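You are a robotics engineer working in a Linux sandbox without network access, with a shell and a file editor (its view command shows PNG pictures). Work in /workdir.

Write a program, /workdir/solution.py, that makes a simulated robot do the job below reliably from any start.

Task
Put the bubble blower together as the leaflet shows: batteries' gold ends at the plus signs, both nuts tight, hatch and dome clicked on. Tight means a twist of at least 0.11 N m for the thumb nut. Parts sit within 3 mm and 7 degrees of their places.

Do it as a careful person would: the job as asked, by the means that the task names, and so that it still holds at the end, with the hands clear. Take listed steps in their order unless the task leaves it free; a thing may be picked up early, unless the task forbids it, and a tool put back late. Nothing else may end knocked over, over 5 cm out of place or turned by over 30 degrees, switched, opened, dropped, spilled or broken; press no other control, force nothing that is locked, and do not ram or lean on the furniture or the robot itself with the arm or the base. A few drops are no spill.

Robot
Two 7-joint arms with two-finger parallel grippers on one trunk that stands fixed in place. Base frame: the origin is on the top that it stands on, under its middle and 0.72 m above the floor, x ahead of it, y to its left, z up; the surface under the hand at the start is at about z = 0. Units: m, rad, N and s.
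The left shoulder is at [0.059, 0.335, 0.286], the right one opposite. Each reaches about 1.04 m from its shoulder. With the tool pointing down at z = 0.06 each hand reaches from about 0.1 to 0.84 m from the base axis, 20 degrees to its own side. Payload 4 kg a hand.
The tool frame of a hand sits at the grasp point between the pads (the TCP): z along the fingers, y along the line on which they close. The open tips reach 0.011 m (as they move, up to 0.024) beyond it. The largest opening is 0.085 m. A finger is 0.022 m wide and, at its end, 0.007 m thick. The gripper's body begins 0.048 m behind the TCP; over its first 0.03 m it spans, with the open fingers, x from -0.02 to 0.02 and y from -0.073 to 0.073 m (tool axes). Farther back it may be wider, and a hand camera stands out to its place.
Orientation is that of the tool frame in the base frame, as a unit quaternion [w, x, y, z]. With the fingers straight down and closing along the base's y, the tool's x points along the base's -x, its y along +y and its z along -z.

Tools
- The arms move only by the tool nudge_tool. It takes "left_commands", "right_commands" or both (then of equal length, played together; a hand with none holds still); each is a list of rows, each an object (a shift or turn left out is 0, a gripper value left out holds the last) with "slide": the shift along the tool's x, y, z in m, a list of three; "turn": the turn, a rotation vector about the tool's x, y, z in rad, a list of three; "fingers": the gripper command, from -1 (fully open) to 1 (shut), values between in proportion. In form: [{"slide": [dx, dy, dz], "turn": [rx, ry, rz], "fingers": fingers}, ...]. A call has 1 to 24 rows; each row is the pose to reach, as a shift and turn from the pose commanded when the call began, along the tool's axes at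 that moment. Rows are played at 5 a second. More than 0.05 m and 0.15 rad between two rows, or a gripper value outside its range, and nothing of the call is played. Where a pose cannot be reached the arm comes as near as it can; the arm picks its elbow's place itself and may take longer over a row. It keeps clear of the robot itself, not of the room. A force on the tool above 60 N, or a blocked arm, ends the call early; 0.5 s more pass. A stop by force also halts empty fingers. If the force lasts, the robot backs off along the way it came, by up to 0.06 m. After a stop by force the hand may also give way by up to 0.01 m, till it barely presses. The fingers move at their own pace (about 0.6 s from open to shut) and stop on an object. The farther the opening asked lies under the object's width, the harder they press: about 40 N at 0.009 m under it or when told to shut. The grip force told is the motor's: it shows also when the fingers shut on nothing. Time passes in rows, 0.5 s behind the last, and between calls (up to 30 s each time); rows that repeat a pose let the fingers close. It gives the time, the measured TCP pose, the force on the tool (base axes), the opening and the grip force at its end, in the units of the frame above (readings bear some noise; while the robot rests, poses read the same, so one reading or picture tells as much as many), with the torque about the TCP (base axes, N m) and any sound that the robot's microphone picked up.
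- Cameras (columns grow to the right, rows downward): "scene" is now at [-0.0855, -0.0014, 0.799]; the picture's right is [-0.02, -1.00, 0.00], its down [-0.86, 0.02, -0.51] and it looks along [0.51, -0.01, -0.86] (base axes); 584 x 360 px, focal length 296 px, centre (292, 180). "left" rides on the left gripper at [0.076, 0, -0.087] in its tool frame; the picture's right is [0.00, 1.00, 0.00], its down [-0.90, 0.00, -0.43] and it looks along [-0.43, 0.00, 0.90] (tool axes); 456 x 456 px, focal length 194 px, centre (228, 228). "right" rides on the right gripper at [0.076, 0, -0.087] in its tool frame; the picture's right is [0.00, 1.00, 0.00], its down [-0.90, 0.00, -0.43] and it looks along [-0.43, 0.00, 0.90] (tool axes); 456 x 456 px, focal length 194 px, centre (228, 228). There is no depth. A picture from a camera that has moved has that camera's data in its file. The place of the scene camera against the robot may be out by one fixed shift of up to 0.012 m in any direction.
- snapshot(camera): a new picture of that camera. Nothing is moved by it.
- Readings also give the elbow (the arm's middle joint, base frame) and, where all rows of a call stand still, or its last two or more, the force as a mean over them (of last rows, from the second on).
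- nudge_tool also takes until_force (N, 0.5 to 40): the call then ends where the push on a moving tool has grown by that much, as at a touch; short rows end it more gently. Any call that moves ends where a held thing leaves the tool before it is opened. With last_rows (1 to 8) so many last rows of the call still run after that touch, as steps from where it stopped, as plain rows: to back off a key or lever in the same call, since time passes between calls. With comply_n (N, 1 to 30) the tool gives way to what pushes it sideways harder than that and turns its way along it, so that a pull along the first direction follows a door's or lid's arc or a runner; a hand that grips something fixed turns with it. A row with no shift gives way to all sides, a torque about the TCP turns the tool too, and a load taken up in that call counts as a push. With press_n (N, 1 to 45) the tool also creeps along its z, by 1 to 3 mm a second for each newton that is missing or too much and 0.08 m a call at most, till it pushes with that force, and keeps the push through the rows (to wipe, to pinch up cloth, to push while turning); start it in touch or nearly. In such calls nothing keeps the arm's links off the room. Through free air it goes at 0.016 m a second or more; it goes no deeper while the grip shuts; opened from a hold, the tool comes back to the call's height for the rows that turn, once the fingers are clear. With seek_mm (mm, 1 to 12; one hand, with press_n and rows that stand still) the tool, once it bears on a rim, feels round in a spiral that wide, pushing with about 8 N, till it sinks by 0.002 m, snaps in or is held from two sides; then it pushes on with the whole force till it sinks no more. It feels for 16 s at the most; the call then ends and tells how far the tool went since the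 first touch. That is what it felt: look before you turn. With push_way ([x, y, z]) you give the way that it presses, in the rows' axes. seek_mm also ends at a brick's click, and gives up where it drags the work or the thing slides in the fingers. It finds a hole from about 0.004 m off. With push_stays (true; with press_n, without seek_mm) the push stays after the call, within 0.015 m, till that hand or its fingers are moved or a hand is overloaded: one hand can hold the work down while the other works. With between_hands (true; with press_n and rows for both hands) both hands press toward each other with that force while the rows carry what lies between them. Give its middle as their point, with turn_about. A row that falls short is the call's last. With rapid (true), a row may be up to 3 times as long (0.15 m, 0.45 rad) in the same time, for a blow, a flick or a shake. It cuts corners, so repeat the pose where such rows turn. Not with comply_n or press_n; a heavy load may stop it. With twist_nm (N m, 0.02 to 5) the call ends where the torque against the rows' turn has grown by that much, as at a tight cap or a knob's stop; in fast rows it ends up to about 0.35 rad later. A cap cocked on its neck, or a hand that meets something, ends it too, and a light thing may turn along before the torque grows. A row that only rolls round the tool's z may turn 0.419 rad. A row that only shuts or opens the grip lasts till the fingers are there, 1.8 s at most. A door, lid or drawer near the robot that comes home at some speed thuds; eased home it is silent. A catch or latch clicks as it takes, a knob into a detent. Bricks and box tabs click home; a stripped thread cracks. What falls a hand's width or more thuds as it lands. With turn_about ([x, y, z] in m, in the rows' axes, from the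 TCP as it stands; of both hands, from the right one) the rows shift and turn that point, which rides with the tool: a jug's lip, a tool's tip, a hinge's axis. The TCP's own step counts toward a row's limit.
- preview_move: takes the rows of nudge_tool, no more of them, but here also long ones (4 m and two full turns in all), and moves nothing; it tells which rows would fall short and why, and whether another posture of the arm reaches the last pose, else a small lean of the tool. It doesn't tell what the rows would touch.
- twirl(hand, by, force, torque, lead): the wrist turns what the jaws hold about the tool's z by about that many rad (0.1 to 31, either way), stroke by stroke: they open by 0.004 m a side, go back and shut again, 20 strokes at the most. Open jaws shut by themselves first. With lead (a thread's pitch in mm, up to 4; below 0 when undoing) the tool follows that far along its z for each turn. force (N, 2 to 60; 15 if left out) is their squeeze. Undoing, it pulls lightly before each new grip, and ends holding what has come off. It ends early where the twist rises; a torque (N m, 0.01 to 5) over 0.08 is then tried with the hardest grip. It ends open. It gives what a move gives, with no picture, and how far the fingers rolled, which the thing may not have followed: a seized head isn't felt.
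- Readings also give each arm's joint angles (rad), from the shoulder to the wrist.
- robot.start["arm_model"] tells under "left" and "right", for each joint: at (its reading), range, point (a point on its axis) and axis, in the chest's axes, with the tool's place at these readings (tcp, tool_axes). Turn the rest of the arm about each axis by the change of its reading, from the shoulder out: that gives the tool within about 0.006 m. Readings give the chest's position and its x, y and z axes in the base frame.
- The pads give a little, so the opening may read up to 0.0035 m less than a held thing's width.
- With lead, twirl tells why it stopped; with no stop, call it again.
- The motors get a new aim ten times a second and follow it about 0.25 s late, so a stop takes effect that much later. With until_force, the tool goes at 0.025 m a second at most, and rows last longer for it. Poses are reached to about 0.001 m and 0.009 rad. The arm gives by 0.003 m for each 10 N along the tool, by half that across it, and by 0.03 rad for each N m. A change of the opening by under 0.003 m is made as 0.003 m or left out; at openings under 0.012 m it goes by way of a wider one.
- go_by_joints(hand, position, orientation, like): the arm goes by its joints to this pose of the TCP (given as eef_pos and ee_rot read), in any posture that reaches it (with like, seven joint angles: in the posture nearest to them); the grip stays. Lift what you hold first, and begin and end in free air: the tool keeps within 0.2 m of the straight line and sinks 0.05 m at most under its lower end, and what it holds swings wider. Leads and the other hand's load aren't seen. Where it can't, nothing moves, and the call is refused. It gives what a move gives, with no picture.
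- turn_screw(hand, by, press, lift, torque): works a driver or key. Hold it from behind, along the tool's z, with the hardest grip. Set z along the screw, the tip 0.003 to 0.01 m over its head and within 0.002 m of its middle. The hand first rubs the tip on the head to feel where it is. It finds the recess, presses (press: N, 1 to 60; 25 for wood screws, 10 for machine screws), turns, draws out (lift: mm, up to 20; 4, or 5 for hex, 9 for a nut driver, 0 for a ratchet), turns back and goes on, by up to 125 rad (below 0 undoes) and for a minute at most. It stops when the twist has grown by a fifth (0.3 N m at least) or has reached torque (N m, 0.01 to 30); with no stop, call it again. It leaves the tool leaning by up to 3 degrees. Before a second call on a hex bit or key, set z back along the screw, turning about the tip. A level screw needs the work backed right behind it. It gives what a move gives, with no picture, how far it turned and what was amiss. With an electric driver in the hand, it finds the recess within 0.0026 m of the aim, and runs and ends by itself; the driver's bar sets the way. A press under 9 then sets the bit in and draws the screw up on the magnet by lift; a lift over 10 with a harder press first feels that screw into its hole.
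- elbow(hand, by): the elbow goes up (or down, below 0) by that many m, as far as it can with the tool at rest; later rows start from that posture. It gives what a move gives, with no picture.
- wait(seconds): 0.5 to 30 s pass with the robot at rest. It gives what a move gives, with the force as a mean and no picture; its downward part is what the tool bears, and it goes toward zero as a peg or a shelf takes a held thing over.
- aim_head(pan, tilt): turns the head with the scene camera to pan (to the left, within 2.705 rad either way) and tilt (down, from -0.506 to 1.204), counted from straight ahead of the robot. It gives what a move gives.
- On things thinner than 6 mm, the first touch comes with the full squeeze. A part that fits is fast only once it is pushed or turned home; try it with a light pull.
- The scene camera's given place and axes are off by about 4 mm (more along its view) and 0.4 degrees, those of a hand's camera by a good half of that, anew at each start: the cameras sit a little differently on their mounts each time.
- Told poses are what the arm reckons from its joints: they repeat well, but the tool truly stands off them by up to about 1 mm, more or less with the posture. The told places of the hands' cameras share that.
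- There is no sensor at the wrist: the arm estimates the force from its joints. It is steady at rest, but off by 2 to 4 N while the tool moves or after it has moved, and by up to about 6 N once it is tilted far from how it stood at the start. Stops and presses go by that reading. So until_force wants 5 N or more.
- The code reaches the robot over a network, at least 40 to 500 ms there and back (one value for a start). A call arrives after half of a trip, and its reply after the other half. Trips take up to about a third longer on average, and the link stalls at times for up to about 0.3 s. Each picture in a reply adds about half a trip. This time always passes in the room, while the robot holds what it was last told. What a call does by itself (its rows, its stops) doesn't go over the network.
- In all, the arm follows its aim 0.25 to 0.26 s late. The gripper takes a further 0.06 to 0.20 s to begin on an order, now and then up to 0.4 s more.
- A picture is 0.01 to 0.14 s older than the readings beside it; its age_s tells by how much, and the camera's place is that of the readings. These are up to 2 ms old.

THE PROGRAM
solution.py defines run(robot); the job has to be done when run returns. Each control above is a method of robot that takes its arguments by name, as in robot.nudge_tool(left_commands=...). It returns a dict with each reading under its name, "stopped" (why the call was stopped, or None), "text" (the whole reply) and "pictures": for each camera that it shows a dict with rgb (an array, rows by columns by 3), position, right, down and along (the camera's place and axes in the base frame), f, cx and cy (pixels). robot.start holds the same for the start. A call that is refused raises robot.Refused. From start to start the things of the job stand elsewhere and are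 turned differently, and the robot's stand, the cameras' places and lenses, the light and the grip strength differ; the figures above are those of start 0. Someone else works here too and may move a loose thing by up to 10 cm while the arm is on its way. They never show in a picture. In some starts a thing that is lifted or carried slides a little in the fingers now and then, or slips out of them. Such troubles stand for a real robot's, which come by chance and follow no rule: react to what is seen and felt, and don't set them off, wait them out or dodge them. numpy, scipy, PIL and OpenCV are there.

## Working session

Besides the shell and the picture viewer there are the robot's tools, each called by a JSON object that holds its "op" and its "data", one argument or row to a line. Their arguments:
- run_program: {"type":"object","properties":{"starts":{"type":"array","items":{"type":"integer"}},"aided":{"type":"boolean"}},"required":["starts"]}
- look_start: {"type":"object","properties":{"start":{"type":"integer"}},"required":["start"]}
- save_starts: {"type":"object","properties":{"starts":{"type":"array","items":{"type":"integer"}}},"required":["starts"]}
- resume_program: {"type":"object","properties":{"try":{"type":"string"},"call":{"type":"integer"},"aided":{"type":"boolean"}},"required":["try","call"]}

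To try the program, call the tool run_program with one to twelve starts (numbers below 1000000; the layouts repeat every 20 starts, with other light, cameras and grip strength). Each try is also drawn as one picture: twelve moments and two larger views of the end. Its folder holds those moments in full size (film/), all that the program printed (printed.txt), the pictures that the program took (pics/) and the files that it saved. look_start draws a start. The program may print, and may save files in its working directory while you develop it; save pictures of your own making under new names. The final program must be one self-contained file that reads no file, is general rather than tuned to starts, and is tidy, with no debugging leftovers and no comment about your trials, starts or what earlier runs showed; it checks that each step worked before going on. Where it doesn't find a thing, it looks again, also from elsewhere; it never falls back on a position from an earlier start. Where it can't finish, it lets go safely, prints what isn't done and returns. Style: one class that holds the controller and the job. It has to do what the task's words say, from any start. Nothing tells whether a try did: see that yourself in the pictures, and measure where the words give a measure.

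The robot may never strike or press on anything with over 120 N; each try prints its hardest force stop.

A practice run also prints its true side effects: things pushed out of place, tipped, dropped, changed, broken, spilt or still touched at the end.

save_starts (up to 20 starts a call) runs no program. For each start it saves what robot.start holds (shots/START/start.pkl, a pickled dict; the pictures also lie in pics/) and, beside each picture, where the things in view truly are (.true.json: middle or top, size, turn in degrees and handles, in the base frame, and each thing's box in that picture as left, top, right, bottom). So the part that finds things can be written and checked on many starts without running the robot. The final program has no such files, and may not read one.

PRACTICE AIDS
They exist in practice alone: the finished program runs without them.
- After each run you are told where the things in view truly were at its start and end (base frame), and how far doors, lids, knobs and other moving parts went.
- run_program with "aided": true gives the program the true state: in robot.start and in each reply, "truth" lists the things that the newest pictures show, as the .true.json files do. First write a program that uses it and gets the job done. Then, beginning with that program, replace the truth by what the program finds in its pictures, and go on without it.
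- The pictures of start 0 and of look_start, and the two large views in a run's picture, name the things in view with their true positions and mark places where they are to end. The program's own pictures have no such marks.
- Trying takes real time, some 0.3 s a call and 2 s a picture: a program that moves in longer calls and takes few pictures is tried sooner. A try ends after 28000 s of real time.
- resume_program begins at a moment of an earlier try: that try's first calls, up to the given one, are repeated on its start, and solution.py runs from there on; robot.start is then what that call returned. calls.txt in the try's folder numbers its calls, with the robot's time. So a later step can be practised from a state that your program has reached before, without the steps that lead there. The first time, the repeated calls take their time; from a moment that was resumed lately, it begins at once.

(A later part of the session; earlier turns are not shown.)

{"op": "run_program", "data": {
  "starts": [220,221,222,225,226,228,230,232,233,235,236,237],
  "aided": true
}}

```text
start 220: the program ran to its end; ended at 1157 s after 517 calls; force stops 0; side effects: none; picture: runs/034_start220/film.png
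truly, at the start (base frame, m): bubble blower body middle [0.576, 0.087, 0.029], turned 63.0 degrees; toy motor middle [0.478, -0.115, 0.014], turned 110.0 degrees; soap pump middle [0.201, 0.012, 0.02], turned -149.0 degrees; toy speaker middle [0.231, 0.184, 0.011], turned 149.0 degrees; soap tank middle [0.348, 0.182, 0.014], turned -130.0 degrees; toy trigger middle [0.135, 0.047, 0.019], turned -38.0 degrees; large gear middle [0.403, 0.073, 0.015], turned 32.0 degrees; small gear middle [0.175, 0.204, 0.009], turned 33.0 degrees; bubble blower cover middle [0.866, 0.098, 0.026], turned 153.0 degrees; fan wheel middle [0.26, 0.014, 0.015], turned 17.0 degrees; bubble nozzle middle [0.09, -0.099, 0.02], turned -24.0 degrees; battery middle [0.84, -0.086, 0.013], turned 180.0 degrees; toy switch middle [0.081, 0.09, 0.019], turned 156.0 degrees; battery middle [0.755, -0.086, 0.013], turned 180.0 degrees; thumb nut middle [0.403, -0.123, 0.014], turned -29.0 degrees; thumb nut middle [0.287, -0.119, 0.014], turned -48.0 degrees
truly, at the end (base frame, m): bubble blower body middle [0.584, 0.081, 0.029], turned 59.0 degrees; toy trigger middle [0.563, 0.048, 0.023], turned 56.0 degrees; bubble blower cover middle [0.578, 0.072, 0.042], turned 59.0 degrees; bubble nozzle middle [0.598, 0.195, 0.024], turned 60.0 degrees; thumb nut middle [0.477, 0.028, 0.05], turned -43.0 degrees; thumb nut middle [0.568, 0.174, 0.05], turned -38.0 degrees; battery hatch middle [0.583, -0.013, 0.047], turned -121.0 degrees; gold dome middle [0.542, 0.082, 0.064], turned -145.0 degrees; bubble blower leaflet middle [0.52, -0.305, 0.133], turned 180.0 degrees
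The bubble blower is put together.
end sim 1157 wall 2724 cpu 120

start 221: the program did not end by itself; ended at 44 s after 31 calls; force stops 0; side effects: none; picture: runs/034_start221/film.png
truly, at the start (base frame, m): bubble blower body middle [0.512, 0.046, 0.029], turned 180.0 degrees; toy motor middle [0.314, -0.151, 0.014], turned 30.0 degrees; soap pump middle [0.196, 0.07, 0.02], turned -14.0 degrees; toy speaker middle [0.26, 0.02, 0.017], turned 80.0 degrees; soap tank middle [0.304, 0.016, 0.02], turned 92.0 degrees; toy trigger middle [0.114, 0.208, 0.013], turned -178.0 degrees; large gear middle [0.34, 0.197, 0.009], turned -169.0 degrees; small gear middle [0.172, 0.192, 0.009], turned -41.0 degrees; bubble blower cover middle [0.837, 0.1, 0.026], turned -147.0 degrees; fan wheel middle [0.25, 0.198, 0.009], turned 175.0 degrees; bubble nozzle middle [0.217, -0.126, 0.02], turned -170.0 degrees; battery middle [0.84, -0.086, 0.013], turned 180.0 degrees; toy switch middle [0.128, 0.058, 0.019], turned -89.0 degrees; battery middle [0.755, -0.086, 0.013], turned 180.0 degrees; thumb nut middle [0.321, -0.075, 0.014], turned 3.0 degrees; thumb nut middle [0.247, -0.183, 0.014], turned 177.0 degrees
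truly, at the end (base frame, m): bubble blower body middle [0.512, 0.046, 0.029], turned 180.0 degrees; toy motor middle [0.314, -0.151, 0.014], turned 30.0 degrees; soap pump middle [0.196, 0.07, 0.02], turned -14.0 degrees; toy speaker middle [0.26, 0.02, 0.017], turned 80.0 degrees; soap tank middle [0.304, 0.016, 0.02], turned 92.0 degrees; toy trigger middle [0.114, 0.208, 0.013], turned -178.0 degrees; large gear middle [0.34, 0.197, 0.009], turned -169.0 degrees; small gear middle [0.172, 0.192, 0.009], turned -41.0 degrees; bubble blower cover middle [0.837, 0.1, 0.026], turned -147.0 degrees; fan wheel middle [0.25, 0.198, 0.009], turned 175.0 degrees; bubble nozzle middle [0.217, -0.126, 0.02], turned -170.0 degrees; toy switch middle [0.128, 0.058, 0.019], turned -89.0 degrees; thumb nut middle [0.321, -0.075, 0.014], turned 3.0 degrees; thumb nut middle [0.247, -0.183, 0.014], turned 177.0 degrees; battery hatch middle [0.214, -0.046, 0.016], turned -161.0 degrees; gold dome middle [0.559, -0.152, 0.014], turned 143.0 degrees

start 222: the program did not end by itself; ended at 47 s after 29 calls; force stops 0; side effects: none; picture: runs/034_start222/film.png
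truly, at the start (base frame, m): bubble blower body middle [0.512, 0.046, 0.029], turned 180.0 degrees; toy motor middle [0.32, -0.06, 0.014], turned 47.0 degrees; soap pump middle [0.195, 0.007, 0.02], turned -4.0 degrees; toy speaker middle [0.247, 0.052, 0.017], turned -11.0 degrees; soap tank middle [0.324, 0.178, 0.014], turned -67.0 degrees; toy trigger middle [0.111, 0.12, 0.019], turned -61.0 degrees; large gear middle [0.243, 0.123, 0.015], turned -132.0 degrees; small gear middle [0.238, 0.203, 0.009], turned 41.0 degrees; bubble blower cover middle [0.81, 0.078, 0.026], turned -88.0 degrees; fan wheel middle [0.346, 0.029, 0.015], turned -122.0 degrees; bubble nozzle middle [0.243, -0.107, 0.02], turned -176.0 degrees; battery middle [0.84, -0.086, 0.013], turned 180.0 degrees; toy switch middle [0.12, 0.045, 0.019], turned 147.0 degrees; battery middle [0.755, -0.086, 0.013], turned 180.0 degrees; thumb nut middle [0.37, -0.123, 0.014], turned 33.0 degrees; thumb nut middle [0.267, -0.182, 0.014], turned 170.0 degrees
truly, at the end (base frame, m): bubble blower body middle [0.512, 0.046, 0.029], turned 180.0 degrees; toy motor middle [0.32, -0.06, 0.014], turned 47.0 degrees; soap pump middle [0.195, 0.007, 0.02], turned -4.0 degrees; toy speaker middle [0.247, 0.052, 0.017], turned -11.0 degrees; soap tank middle [0.324, 0.178, 0.014], turned -67.0 degrees; toy trigger middle [0.111, 0.12, 0.019], turned -61.0 degrees; large gear middle [0.243, 0.123, 0.015], turned -132.0 degrees; small gear middle [0.238, 0.203, 0.009], turned 41.0 degrees; bubble blower cover middle [0.81, 0.078, 0.026], turned -88.0 degrees; fan wheel middle [0.346, 0.029, 0.015], turned -122.0 degrees; bubble nozzle middle [0.243, -0.107, 0.02], turned -176.0 degrees; toy switch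 middle [0.12, 0.045, 0.019], turned 147.0 degrees; thumb nut middle [0.37, -0.123, 0.014], turned 33.0 degrees; thumb nut middle [0.267, -0.182, 0.014], turned 170.0 degrees; battery hatch middle [0.114, -0.107, 0.016], turned 99.0 degrees; gold dome middle [0.555, -0.122, 0.014], turned 158.0 degrees

start 225: the program ran to its end; ended at 1068 s after 551 calls; force stops 0; side effects: none; picture: runs/034_start225/film.png
truly, at the start (base frame, m): bubble blower body middle [0.512, 0.046, 0.029], turned 180.0 degrees; toy motor middle [0.488, -0.083, 0.014], turned 39.0 degrees; soap pump middle [0.192, 0.114, 0.02], turned 16.0 degrees; toy speaker middle [0.261, 0.108, 0.017], turned -122.0 degrees; soap tank middle [0.289, 0.034, 0.02], turned -47.0 degrees; toy trigger middle [0.127, 0.039, 0.019], turned -170.0 degrees; large gear middle [0.391, 0.203, 0.009], turned -64.0 degrees; small gear middle [0.35, 0.024, 0.015], turned -60.0 degrees; bubble blower cover middle [0.778, 0.074, 0.026], turned -68.0 degrees; fan wheel middle [0.279, 0.187, 0.009], turned -146.0 degrees; bubble nozzle middle [0.104, -0.101, 0.02], turned 153.0 degrees; battery middle [0.84, -0.086, 0.013], turned 180.0 degrees; toy switch middle [0.136, 0.28, 0.013], turned -55.0 degrees; battery middle [0.755, -0.086, 0.013], turned 180.0 degrees; thumb nut middle [0.393, -0.142, 0.014], turned -64.0 degrees; thumb nut middle [0.232, -0.157, 0.014], turned -87.0 degrees
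truly, at the end (base frame, m): bubble blower body middle [0.512, 0.048, 0.029], turned -179.0 degrees; toy trigger middle [0.55, 0.048, 0.023], turned -179.0 degrees; bubble blower cover middle [0.523, 0.048, 0.042], turned -179.0 degrees; bubble nozzle middle [0.406, 0.001, 0.024], turned -179.0 degrees; thumb nut middle [0.613, -0.015, 0.05], turned -38.0 degrees; thumb nut middle [0.441, -0.014, 0.05], turned -64.0 degrees; battery hatch middle [0.592, 0.097, 0.047], turned 1.0 degrees; gold dome middle [0.533, 0.012, 0.064], turned -75.0 degrees; bubble blower leaflet middle [0.52, -0.305, 0.133], turned 180.0 degrees
The bubble blower is put together.
end sim 1068 wall 2696 cpu 129

start 226: the program ran to its end; ended at 1150 s after 549 calls; force stops 0; side effects: none; picture: runs/034_start226/film.png
truly, at the start (base frame, m): bubble blower body middle [0.512, 0.046, 0.029], turned -180.0 degrees; toy motor middle [0.603, -0.146, 0.014], turned 144.0 degrees; soap pump middle [0.358, 0.205, 0.014], turned -55.0 degrees; toy speaker middle [0.266, 0.121, 0.017], turned -3.0 degrees; soap tank middle [0.333, 0.136, 0.02], turned 48.0 degrees; toy trigger middle [0.127, 0.039, 0.019], turned -170.0 degrees; large gear middle [0.21, 0.108, 0.015], turned -5.0 degrees; small gear middle [0.189, 0.186, 0.009], turned -16.0 degrees; bubble blower cover middle [0.81, 0.081, 0.026], turned 159.0 degrees; fan wheel middle [0.33, 0.038, 0.015], turned -180.0 degrees; bubble nozzle middle [0.261, -0.145, 0.02], turned 114.0 degrees; battery middle [0.84, -0.086, 0.013], turned -180.0 degrees; toy switch middle [0.165, 0.065, 0.019], turned 179.0 degrees; battery middle [0.755, -0.086, 0.013], turned -180.0 degrees; thumb nut middle [0.378, -0.167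, 0.014], turned 83.0 degrees; thumb nut middle [0.26, -0.095, 0.014], turned -180.0 degrees
truly, at the end (base frame, m): bubble blower body middle [0.514, 0.046, 0.029], turned -179.0 degrees; toy trigger middle [0.551, 0.046, 0.023], turned -178.0 degrees; bubble blower cover middle [0.524, 0.047, 0.042], turned -179.0 degrees; bubble nozzle middle [0.408, 0.0, 0.024], turned -180.0 degrees; thumb nut middle [0.615, -0.017, 0.05], turned 83.0 degrees; thumb nut middle [0.442, -0.015, 0.05], turned -157.0 degrees; battery hatch middle [0.594, 0.094, 0.047], turned -179.0 degrees; gold dome middle [0.534, 0.01, 0.064], turned -66.0 degrees; bubble blower leaflet middle [0.52, -0.305, 0.133], turned 180.0 degrees
The bubble blower is put together.
end sim 1150 wall 2917 cpu 110

start 228: the program did not end by itself; ended at 45 s after 30 calls; force stops 0; side effects: none; picture: runs/034_start228/film.png
truly, at the start (base frame, m): bubble blower body middle [0.512, 0.046, 0.029], turned 180.0 degrees; toy motor middle [0.44, -0.071, 0.014], turned 167.0 degrees; soap pump middle [0.25, 0.173, 0.014], turned 112.0 degrees; toy speaker middle [0.171, 0.08, 0.017], turned 25.0 degrees; soap tank middle [0.171, 0.215, 0.014], turned 79.0 degrees; toy trigger middle [0.099, 0.101, 0.019], turned 130.0 degrees; large gear middle [0.268, 0.014, 0.015], turned -12.0 degrees; small gear middle [0.348, 0.185, 0.009], turned 135.0 degrees; bubble blower cover middle [0.793, 0.046, 0.026], turned 180.0 degrees; fan wheel middle [0.33, 0.038, 0.015], turned 180.0 degrees; bubble nozzle middle [0.259, -0.069, 0.02], turned -134.0 degrees; battery middle [0.84, -0.086, 0.013], turned 180.0 degrees; toy switch middle [0.085, 0.159, 0.013], turned 130.0 degrees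; battery middle [0.755, -0.086, 0.013], turned 180.0 degrees; thumb nut middle [0.388, -0.177, 0.014], turned 46.0 degrees; thumb nut middle [0.258, -0.194, 0.014], turned 46.0 degrees
truly, at the end (base frame, m): bubble blower body middle [0.512, 0.046, 0.029], turned 180.0 degrees; toy motor middle [0.44, -0.071, 0.014], turned 167.0 degrees; soap pump middle [0.25, 0.173, 0.014], turned 112.0 degrees; toy speaker middle [0.171, 0.08, 0.017], turned 25.0 degrees; soap tank middle [0.171, 0.215, 0.014], turned 79.0 degrees; toy trigger middle [0.099, 0.101, 0.019], turned 130.0 degrees; large gear middle [0.268, 0.014, 0.015], turned -12.0 degrees; small gear middle [0.348, 0.185, 0.009], turned 135.0 degrees; bubble blower cover middle [0.793, 0.046, 0.026], turned 180.0 degrees; fan wheel middle [0.33, 0.038, 0.015], turned 180.0 degrees; bubble nozzle middle [0.259, -0.069, 0.02], turned -134.0 degrees; toy switch middle [0.085, 0.159, 0.013], turned 130.0 degrees; battery middle [0.755, -0.086, 0.013], turned 180.0 degrees; thumb nut middle [0.388, -0.177, 0.014], turned 46.0 degrees; thumb nut middle [0.258, -0.194, 0.014], turned 46.0 degrees; battery hatch middle [0.132, -0.119, 0.016], turned -7.0 degrees

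start 230: the program did not end by itself; ended at 58 s after 32 calls; force stops 0; side effects: none; picture: runs/034_start230/film.png
truly, at the start (base frame, m): bubble blower body middle [0.512, 0.046, 0.029], turned 180.0 degrees; toy motor middle [0.577, -0.074, 0.014], turned 156.0 degrees; soap pump middle [0.286, 0.068, 0.02], turned 13.0 degrees; toy speaker middle [0.356, 0.195, 0.011], turned -78.0 degrees; soap tank middle [0.255, 0.187, 0.014], turned -19.0 degrees; toy trigger middle [0.132, 0.064, 0.019], turned 134.0 degrees; large gear middle [0.34, 0.11, 0.015], turned -170.0 degrees; small gear middle [0.331, 0.049, 0.015], turned -90.0 degrees; bubble blower cover middle [0.781, 0.09, 0.026], turned -165.0 degrees; fan wheel middle [0.182, 0.199, 0.009], turned 96.0 degrees; bubble nozzle middle [0.266, -0.162, 0.02], turned 90.0 degrees; battery middle [0.84, -0.086, 0.013], turned 180.0 degrees; battery middle [0.755, -0.086, 0.013], turned 180.0 degrees; thumb nut middle [0.424, -0.099, 0.014], turned -94.0 degrees; thumb nut middle [0.26, -0.095, 0.014], turned 180.0 degrees; battery hatch middle [0.244, -0.025, 0.016], turned -55.0 degrees
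truly, at the end (base frame, m): bubble blower body middle [0.512, 0.046, 0.029], turned 180.0 degrees; toy motor middle [0.577, -0.074, 0.014], turned 156.0 degrees; soap pump middle [0.286, 0.068, 0.02], turned 13.0 degrees; toy speaker middle [0.356, 0.195, 0.011], turned -78.0 degrees; soap tank middle [0.255, 0.187, 0.014], turned -19.0 degrees; toy trigger middle [0.132, 0.064, 0.019], turned 134.0 degrees; large gear middle [0.34, 0.11, 0.015], turned -170.0 degrees; small gear middle [0.331, 0.049, 0.015], turned -90.0 degrees; bubble blower cover middle [0.781, 0.09, 0.026], turned -165.0 degrees; fan wheel middle [0.182, 0.199, 0.009], turned 96.0 degrees; bubble nozzle middle [0.266, -0.162, 0.02], turned 90.0 degrees; battery middle [0.84, -0.086, 0.013], turned 180.0 degrees; battery middle [0.755, -0.086, 0.013], turned 180.0 degrees; thumb nut middle [0.424, -0.099, 0.014], turned -94.0 degrees; thumb nut middle [0.26, -0.095, 0.014], turned 180.0 degrees; battery hatch middle [0.244, -0.025, 0.016], turned -55.0 degrees

start 232: the program ran to its end; ended at 1116 s after 513 calls; force stops 0; side effects: none; picture: runs/034_start232/film.png
truly, at the start (base frame, m): bubble blower body middle [0.512, 0.046, 0.029], turned 180.0 degrees; toy motor middle [0.544, -0.144, 0.014], turned -109.0 degrees; soap pump middle [0.351, 0.094, 0.02], turned -106.0 degrees; toy speaker middle [0.206, 0.122, 0.017], turned 25.0 degrees; soap tank middle [0.306, 0.198, 0.014], turned 39.0 degrees; toy trigger middle [0.132, 0.185, 0.013], turned -79.0 degrees; large gear middle [0.26, 0.1, 0.015], turned -106.0 degrees; small gear middle [0.391, 0.19, 0.009], turned -36.0 degrees; bubble blower cover middle [0.792, 0.072, 0.026], turned -9.0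 degrees; fan wheel middle [0.204, 0.202, 0.009], turned 158.0 degrees; bubble nozzle middle [0.215, -0.041, 0.02], turned -174.0 degrees; battery middle [0.84, -0.086, 0.013], turned 180.0 degrees; toy switch middle [0.153, 0.068, 0.019], turned 147.0 degrees; battery middle [0.755, -0.086, 0.013], turned 180.0 degrees; thumb nut middle [0.304, -0.156, 0.014], turned 131.0 degrees; thumb nut middle [0.19, -0.097, 0.014], turned -95.0 degrees
truly, at the end (base frame, m): bubble blower body middle [0.516, 0.05, 0.029], turned -180.0 degrees; toy trigger middle [0.554, 0.049, 0.023], turned -179.0 degrees; bubble blower cover middle [0.527, 0.05, 0.042], turned -180.0 degrees; bubble nozzle middle [0.41, 0.004, 0.024], turned -180.0 degrees; thumb nut middle [0.616, -0.015, 0.05], turned 141.0 degrees; thumb nut middle [0.444, -0.011, 0.05], turned -66.0 degrees; battery hatch middle [0.597, 0.097, 0.047], turned 0.0 degrees; gold dome middle [0.536, 0.013, 0.064], turned 161.0 degrees; bubble blower leaflet middle [0.52, -0.305, 0.133], turned 180.0 degrees
The bubble blower is put together.
end sim 1116 wall 2692 cpu 112

start 233: the program did not end by itself; ended at 36 s after 31 calls; force stops 0; side effects: none; picture: runs/034_start233/film.png
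truly, at the start (base frame, m): bubble blower body middle [0.512, 0.046, 0.029], turned -180.0 degrees; toy motor middle [0.353, -0.152, 0.014], turned 36.0 degrees; soap pump middle [0.23, 0.091, 0.02], turned 78.0 degrees; toy speaker middle [0.182, 0.199, 0.011], turned -64.0 degrees; soap tank middle [0.178, 0.115, 0.02], turned 1.0 degrees; toy trigger middle [0.127, 0.039, 0.019], turned -170.0 degrees; large gear middle [0.361, 0.201, 0.009], turned -18.0 degrees; small gear middle [0.291, 0.117, 0.015], turned -115.0 degrees; bubble blower cover middle [0.837, 0.05, 0.026], turned 2.0 degrees; fan wheel middle [0.293, 0.055, 0.015], turned 51.0 degrees; bubble nozzle middle [0.189, -0.017, 0.02], turned 146.0 degrees; battery middle [0.84, -0.086, 0.013], turned -180.0 degrees; toy switch middle [0.082, 0.095, 0.019], turned -15.0 degrees; battery middle [0.755, -0.086, 0.013], turned -180.0 degrees; thumb nut middle [0.417, -0.161, 0.014], turned -151.0 degrees; thumb nut middle [0.289, -0.157, 0.014], turned 37.0 degrees
truly, at the end (base frame, m): bubble blower body middle [0.512, 0.046, 0.029], turned -180.0 degrees; toy motor middle [0.353, -0.152, 0.014], turned 36.0 degrees; soap pump middle [0.23, 0.091, 0.02], turned 78.0 degrees; toy speaker middle [0.182, 0.199, 0.011], turned -64.0 degrees; soap tank middle [0.178, 0.115, 0.02], turned 1.0 degrees; toy trigger middle [0.127, 0.039, 0.019], turned -170.0 degrees; large gear middle [0.361, 0.201, 0.009], turned -18.0 degrees; small gear middle [0.291, 0.117, 0.015], turned -115.0 degrees; bubble blower cover middle [0.837, 0.05, 0.026], turned 2.0 degrees; fan wheel middle [0.293, 0.055, 0.015], turned 51.0 degrees; bubble nozzle middle [0.189, -0.017, 0.02], turned 146.0 degrees; toy switch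 middle [0.082, 0.095, 0.019], turned -15.0 degrees; thumb nut middle [0.417, -0.161, 0.014], turned -151.0 degrees; thumb nut middle [0.289, -0.157, 0.014], turned 37.0 degrees; battery hatch middle [0.175, -0.092, 0.016], turned -4.0 degrees; gold dome middle [0.623, -0.167, 0.014], turned -45.0 degrees

start 235: the program ran to its end; ended at 1510 s after 659 calls; force stops 0; side effects: none; picture: runs/034_start235/film.png
truly, at the start (base frame, m): bubble blower body middle [0.57, 0.062, 0.029], turned 110.0 degrees; toy motor middle [0.458, -0.16, 0.014], turned -99.0 degrees; soap pump middle [0.171, 0.009, 0.02], turned -56.0 degrees; toy speaker middle [0.234, 0.2, 0.011], turned 112.0 degrees; soap tank middle [0.25, 0.042, 0.02], turned -165.0 degrees; toy trigger middle [0.15, 0.127, 0.019], turned 176.0 degrees; large gear middle [0.3, 0.144, 0.015], turned 94.0 degrees; small gear middle [0.294, 0.192, 0.009], turned 75.0 degrees; bubble blower cover middle [0.844, 0.097, 0.026], turned -179.0 degrees; fan wheel middle [0.33, 0.038, 0.015], turned 180.0 degrees; bubble nozzle middle [0.246, -0.032, 0.02], turned -170.0 degrees; battery middle [0.84, -0.086, 0.013], turned 180.0 degrees; toy switch middle [0.114, 0.181, 0.013], turned 131.0 degrees; battery middle [0.755, -0.086, 0.013], turned 180.0 degrees; thumb nut middle [0.35, -0.12, 0.014], turned 63.0 degrees; thumb nut middle [0.261, -0.134, 0.014], turned 18.0 degrees
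truly, at the end (base frame, m): bubble blower body middle [0.572, 0.062, 0.029], turned 110.0 degrees; toy trigger middle [0.584, 0.025, 0.023], turned 107.0 degrees; bubble blower cover middle [0.575, 0.053, 0.042], turned 110.0 degrees; bubble nozzle middle [0.494, 0.147, 0.024], turned 110.0 degrees; thumb nut middle [0.544, -0.054, 0.05], turned 72.0 degrees; thumb nut middle [0.49, 0.11, 0.05], turned 41.0 degrees; battery hatch middle [0.643, 0.002, 0.047], turned -70.0 degrees; gold dome middle [0.544, 0.031, 0.064], turned -160.0 degrees; bubble blower leaflet middle [0.52, -0.305, 0.133], turned 180.0 degrees
The bubble blower is put together.
end sim 1510 wall 3383 cpu 137

start 236: the program ran to its end; ended at 1365 s after 502 calls; force stops 0; side effects: none; picture: runs/034_start236/film.png
truly, at the start (base frame, m): bubble blower body middle [0.535, 0.066, 0.029], turned 99.0 degrees; toy motor middle [0.393, -0.044, 0.014], turned 53.0 degrees; soap pump middle [0.207, 0.02, 0.02], turned -91.0 degrees; toy speaker middle [0.185, 0.083, 0.017], turned -23.0 degrees; soap tank middle [0.391, 0.066, 0.02], turned -88.0 degrees; toy trigger middle [0.088, 0.027, 0.019], turned 9.0 degrees; large gear middle [0.32, 0.202, 0.009], turned -115.0 degrees; small gear middle [0.319, 0.037, 0.015], turned 20.0 degrees; bubble blower cover middle [0.793, 0.046, 0.026], turned 180.0 degrees; fan wheel middle [0.217, 0.189, 0.009], turned 37.0 degrees; bubble nozzle middle [0.226, -0.053, 0.02], turned 9.0 degrees; battery middle [0.84, -0.086, 0.013], turned 180.0 degrees; toy switch middle [0.125, 0.142, 0.019], turned -7.0 degrees; battery middle [0.755, -0.086, 0.013], turned 180.0 degrees; thumb nut middle [0.386, -0.118, 0.014],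 turned 59.0 degrees; thumb nut middle [0.227, -0.156, 0.014], turned -94.0 degrees
truly, at the end (base frame, m): bubble blower body middle [0.552, 0.058, 0.029], turned 90.0 degrees; toy trigger middle [0.551, 0.02, 0.023], turned 92.0 degrees; bubble blower cover middle [0.551, 0.047, 0.042], turned 90.0 degrees; bubble nozzle middle [0.506, 0.163, 0.024], turned 91.0 degrees; thumb nut middle [0.487, -0.043, 0.05], turned 25.0 degrees; thumb nut middle [0.49, 0.129, 0.05], turned -33.0 degrees; battery hatch middle [0.599, -0.023, 0.047], turned -89.0 degrees; gold dome middle [0.514, 0.037, 0.064], turned -177.0 degrees; bubble blower leaflet middle [0.52, -0.305, 0.133], turned 180.0 degrees
The bubble blower is put together.
end sim 1364 wall 3423 cpu 125

start 237: the program ran to its end; ended at 1062 s after 527 calls; force stops 0; side effects: none; picture: runs/034_start237/film.png
truly, at the start (base frame, m): bubble blower body middle [0.512, 0.046, 0.029], turned 180.0 degrees; toy motor middle [0.431, -0.158, 0.014], turned 154.0 degrees; soap pump middle [0.188, 0.203, 0.014], turned -2.0 degrees; toy speaker middle [0.184, 0.025, 0.017], turned 96.0 degrees; soap tank middle [0.329, 0.041, 0.02], turned 171.0 degrees; toy trigger middle [0.133, 0.039, 0.019], turned -38.0 degrees; large gear middle [0.276, 0.172, 0.009], turned -123.0 degrees; small gear middle [0.226, 0.084, 0.015], turned -136.0 degrees; bubble blower cover middle [0.868, 0.061, 0.026], turned 88.0 degrees; fan wheel middle [0.384, 0.187, 0.009], turned 103.0 degrees; bubble nozzle middle [0.339, -0.014, 0.02], turned -87.0 degrees; battery middle [0.84, -0.086, 0.013], turned 180.0 degrees; toy switch middle [0.09, 0.207, 0.013], turned -3.0 degrees; battery middle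 [0.755, -0.086, 0.013], turned 180.0 degrees; thumb nut middle [0.313, -0.157, 0.014], turned 116.0 degrees; thumb nut middle [0.194, -0.146, 0.014], turned 27.0 degrees
truly, at the end (base frame, m): bubble blower body middle [0.516, 0.05, 0.029], turned 179.0 degrees; toy trigger middle [0.554, 0.049, 0.023], turned 179.0 degrees; bubble blower cover middle [0.526, 0.05, 0.042], turned 179.0 degrees; bubble nozzle middle [0.408, 0.006, 0.024], turned 180.0 degrees; thumb nut middle [0.615, -0.016, 0.05], turned 112.0 degrees; thumb nut middle [0.443, -0.01, 0.05], turned 83.0 degrees; battery hatch middle [0.597, 0.096, 0.047], turned 179.0 degrees; gold dome middle [0.535, 0.013, 0.064], turned -68.0 degrees; bubble blower leaflet middle [0.52, -0.305, 0.133], turned 180.0 degrees
The bubble blower is put together.
end sim 1062 wall 2648 cpu 131
```

```bash
cd /workdir; ls runs | tail -30; for s in 221 222 228 230 233; do d=$(ls -d runs/*_start$s | tail -1); echo == $d; tail -5 $d/printed.txt; tail -3 $d/calls.txt; ls $d; done; free -m; wc -l dev/*.py
```

```text
024_start101
025_start104
025_start107
025_start109
025_start111
026_start201
026_start203
026_start207
026_start214
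026_start218
026_start219
027_start214
028_start214
029_start214
030_start214
031_start214
032_start214
033_start214
034_start220
034_start221
034_start222
034_start225
034_start226
034_start228
034_start230
034_start232
034_start233
034_start235
034_start236
034_start237
== runs/034_start221
29 41.6 s snapshot
30 43.3 s nudge_tool
31 43.5 s snapshot
calls.txt
film
film.png
log.txt
pics
printed.txt
solution.py
== runs/034_start222
27 44.3 s snapshot
28 46.1 s nudge_tool
29 46.4 s snapshot
calls.txt
film
film.png
log.txt
pics
printed.txt
solution.py
== runs/034_start228
28 43.1 s snapshot
29 44.8 s nudge_tool
30 45.0 s snapshot
calls.txt
film
film.png
log.txt
pics
printed.txt
solution.py
== runs/034_start230
30 55.0 s snapshot
31 57.6 s nudge_tool
32 58.0 s snapshot
calls.txt
film
film.png
log.txt
pics
printed.txt
solution.py
== runs/034_start233
29 34.1 s snapshot
30 35.6 s nudge_tool
31 35.7 s snapshot
calls.txt
film
film.png
log.txt
pics
printed.txt
solution.py
               total        used        free      shared  buff/cache   available
Mem:            3984         358        3437          13         416        3626
Swap:              0           0           0
   170 dev/arm.py
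    27 dev/ba0.py
   123 dev/base.py
    12 dev/c_cover.py
    21 dev/comp.py
    85 dev/devhooks.py
    13 dev/f_body.py
    23 dev/f_fing.py
    31 dev/f_parts.py
   367 dev/find.py
   168 dev/geo.py
    66 dev/grips.py
     6 dev/head.py
   819 dev/job.py
    17 dev/mk.py
    34 dev/off.py
    29 dev/ov.py
    79 dev/pshapes.py
    35 dev/refit.py
   260 dev/see.py
    58 dev/shapefit.py
   204 dev/shapes.py
    14 dev/t0.py
    20 dev/t1.py
     4 dev/tail.py
    32 dev/util.py
    79 dev/x1.py
    85 dev/x2.py
  2881 total
```

```bash
cd /workdir; for s in 221 222 230; do d=runs/034_start$s; echo == $d; cat $d/printed.txt | head -20; tail -5 $d/log.txt | cut -c1-300; done; cat dev/devhooks.py dev/mk.py dev/head.py dev/tail.py
```

```text
== runs/034_start221
[43|31] offset [ 1.1 -0.1  0.6] [-0.5  0.2 -0.4]
[43|31] mount right 4 [ 0.4  0.3 -0.9] yaw 0.3 tilt 0.2 0.76
[43|31]    cal body #13/4 [511.   46.    6.2] yaw 179.8 tilt 0.1
[43|31]    body body #5/2 [510.9  46.    6.4] yaw 179.7 tilt 0.1 0.7 [0.1 0.  0.2] yaw -0.2 tilt 0.1
[43|31]    confirm cover #3/2 [827.3  93.4   5.8] yaw -147.3 tilt 0.3 0.74 0.8549507 [-0.2 -0.4 -0.2] yaw -0.3 tilt 0.3
== runs/034_start222
[46|29] offset [0.5 1.  0.8] [-0.7 -0.5 -0.5]
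[46|29] mount right 4 [-0.1  0.4  6.2] yaw 0.4 tilt 0.3 0.76
[46|29]    cal body #13/4 [512.7  46.7   6.5] yaw 180.0 tilt 0.2
[46|29]    body body #5/2 [512.7  46.6   6.4] yaw 180.0 tilt 0.2 0.74 [ 0.   0.1 -0.1] yaw -0.0 tilt 0.1
[46|29]    confirm cover #2/2 [812.2  66.9   6.4] yaw -88.0 tilt 0.1 0.8 0.87279487 [ 0.7  5.8 -2.5] yaw -0.3 tilt 0.2
== runs/034_start230
[58|32] offset [-0.9 -0.7  0.5] [-0.5 -0.3 -0.2]
[58|32] mount right 4 [ 0.3 -0.4  2. ] yaw 0.2 tilt 0.3 0.75
[58|32]    cal body #13/4 [510.   45.6   6.3] yaw 179.9 tilt 0.0
[58|32]    body body #5/2 [509.9  45.5   6.4] yaw 179.9 tilt 0.3 0.74 [0.1 0.1 0.1] yaw -0.0 tilt 0.2
[58|32]    confirm cover #2/2 [769.4  86.5   5.8] yaw -164.6 tilt 0.2 0.8 0.9186325 [-2.1  0.8 -0.2] yaw -0.3 tilt 0.2

import pickle, time, traceback, os
TRUE = {"body": "bubble blower body", "cover": "bubble blower cover", "switch": "toy switch", "speaker": "toy speaker", "motor": "toy motor", "nozzle": "bubble nozzle", "tank": "soap tank", "pump": "soap pump", "trigger": "toy trigger", "fan": "fan wheel", "small gear": "small gear", "large gear": "large gear", "battery": "battery", "nut": "thumb nut", "dome": "gold dome", "hatch": "battery hatch"}
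np.set_printoptions(suppress=True, linewidth=200, legacy="1.25")
LOG = open("log.txt", "w")

class Dev(Assembler):
    shots, fits, last_truth = [], [], []
    def log(self, *a):
        print(f"[{self.state.get('t', 0):.0f}|{self.robot.n}]", *a, file=LOG, flush=True)
    def extra(self):
        return {k: v for k, v in self.state.items() if not k.startswith(("left_", "right_", "chest", "head")) and k not in ("t", "text", "pictures", "truth", "stopped") and "joints allow" not in k}
    def say(self, T):
        return f"{(T[:3, 3] * 1000).round(1)} yaw {yaw_of(T if T[2, 2] > 0 else T @ DOWN) / DEG:.1f} tilt {tilt_of(T if T[2, 2] > 0 else T @ DOWN) / DEG:.1f}"
    def seen(self, view, reply):
        view.n = len(self.shots)
        self.last_truth = reply.get("truth") or []
        self.shots.append(dict(picture=reply["pictures"][self.hand], hand=self.hand, tool=view.tool, width=self.width, truth=reply.get("truth"), call=self.robot.n, mount=self.mounts.get(self.hand)))
    def truth(self, name):
        b = [t for t in self.last_truth if t["name"] == TRUE["body"]]
        if not b: return ""
        B = shift(*b[0]["centre"]) @ spin(z=b[0]["yaw"] * DEG) @ shift(*-self.shapes["body"].middle)
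        return [((apply(inverse(B), t["centre"]) * 1000).round(1).tolist(), round(wrap(t["yaw"] - b[0]["yaw"], 360)), t["tilt"]) for t in self.last_truth if t["name"] == TRUE[name]]
    def show(self, label, views, mesh, pose, others, *extra):
        self.log("  ", label, mesh.name, f"#{views[-1].n if views else None}/{len(views)}", self.say(pose), *[round(e, 2) if isinstance(e, float) else e for e in extra])
        self.fits.append(dict(label=label, views=[v.n for v in views], name=mesh.name, pose=pose, others=[(getattr(m, 'name', None), p) for m, p in others], extra=extra))
    def found(self, find, finds, views):
        c = middle_of(find)
        T = [t for v in views for t in self.shots[v.n]["truth"] or [] if t["name"] == TRUE[find.mesh.name]]
        t = min(T, key=lambda t: np.linalg.norm(c - t["centre"]), default=None)
        rest = sorted(((round(f.score), round(tilt_of(f.pose) / DEG)) for f in finds if f.mesh is find.mesh and f is not find and np.linalg.norm(middle_of(f) - c) < 0.015 and differ(f.mesh, f.pose, find.pose) > 0.4), reverse=True)[:2]
        self.show("found", best_views(views, c, 0.02), find.mesh, find.pose, self.others(find), find.share, round(find.score), rest, find.step, t and f"err {((c - t['centre']) * 1000).round(1)} true tilt {t['tilt']} yaw {t['yaw']}")
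    def trace(self):
        traceback.print_exc(file=LOG)
    def snap(self):
        keep = {k: v for k, v in vars(self).items() if k not in ("robot", "shapes", "things", "body", "load", "state", "checkpoints", "shots", "fits", "work")}
        return pickle.dumps(dict(things=[(t.mesh.name, {k: v for k, v in vars(t).items() if k != 'mesh'}) for t in self.things], vars=keep, state={k: v for k, v in self.state.items() if k != "pictures"}))
    def restore(self, robot, blob):
        c = pickle.loads(blob)
        self.robot, self.shapes, self.load, self.state = robot, catalogue(), None, c["state"]
        vars(self).update(c["vars"]); vars(self).setdefault('trusted', set(self.mounts))
        self.things = [Bag(mesh=self.shapes[n], **v) for n, v in c["things"]]
        self.body = [t for t in self.things if t.mesh.name in ("body", "closed toy")][0]
    def checkpoint(self, step):
        self.checkpoints[self.robot.n] = self.snap()
        self.log("CHECKPOINT", step, LEAFLET[step][0], "cpu", round(time.process_time()))
        if step >= STOP: raise SystemExit
        pass
    def save(self):
        pickle.dump(dict(shots=self.shots, fits=self.fits, checkpoints=self.checkpoints), open("shots.pkl", "wb"))
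    if QUICK:
      def run_down(self):
        self.load = None
        return True
      tighten = run_down

class Counter:
    def __init__(self, robot, n=0): self.r, self.n, self.start, self.Refused = robot, n, robot.start, robot.Refused
    def __getattr__(self, k):
        def call(**kw):
            r = getattr(self.r, k)(**kw); self.n += 1
            for key in r:
                if "sound" in key or "heard" in key: print(f"[{r.get('t', 0):.0f}|{self.n}] SOUND", k, key, r[key], file=LOG, flush=True)
            return r
        return call

def run(robot):
    t0, c0 = time.time(), time.process_time()
    try:
        if RESUME:
            job = Dev.__new__(Dev); job.checkpoints = {}
            job.restore(Counter(robot, RESUME[1]), RESUME[2])
            job.work = lambda: (job.assemble(), job.centre_trigger())
        else:
            job = Dev(Counter(robot)); job.checkpoints = {}
        if EXPERIMENT: job.work = lambda: experiment(job)
        job.run()
        end = "end"
    except SystemExit:
        end = "halted"
    except Exception as e:
        traceback.print_exc(file=LOG); end = repr(e)
    LOG.flush()
    job.save()
    print(end, "sim", round(job.state["t"]), "wall", round(time.time() - t0), "cpu", round(time.process_time() - c0))
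"""mk.py dev [truth] [resume=RUN:CALL] [stop=N] [exp=FILE]   |   mk.py final"""
import sys, pickle, re, os
os.chdir('/workdir')
mods=[m for m in ('geo','shapes','see','find','arm','grips','job') if os.path.exists(f'dev/{m}.py')]
src=''.join(open(f'dev/{m}.py').read() for m in mods)
opt=dict(a.partition('=')[::2] for a in sys.argv[2:])
if sys.argv[1]=='final':
    src=''.join(l for l in src.splitlines(True) if not l.rstrip().endswith('# dev'))
    src=open('dev/head.py').read()+src+open('dev/tail.py').read()
else:
    res=None
    if 'resume' in opt:
        run,call=opt['resume'].split(':'); res=(run,int(call),max((k,v) for k,v in pickle.load(open(f'runs/{run}/shots.pkl','rb'))['checkpoints'].items() if k<=int(call))[1])
    src+=f"\nQUICK={'quick' in opt}\nRESUME={res!r}\nSTOP={opt.get('stop',99)}\nEXPERIMENT={'exp' in opt}\n"+open('dev/devhooks.py').read()
    if 'exp' in opt: src+=open(opt['exp']).read()
compile(src,'solution.py','exec')
open('solution.py','w').write(src); print(len(src.splitlines()),'lines')
"""Puts the bubble blower together as its leaflet shows.

Things are found and measured by matching meshes of them to the pictures of the hand cameras. Each part is taken,
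measured again in the fingers and beside the body, put in with a force stop and checked from two sides. A part that
has been moved, has slipped out or lies askew is looked for, set upright and taken anew.
"""


def run(robot):
    Assembler(robot).run()
```

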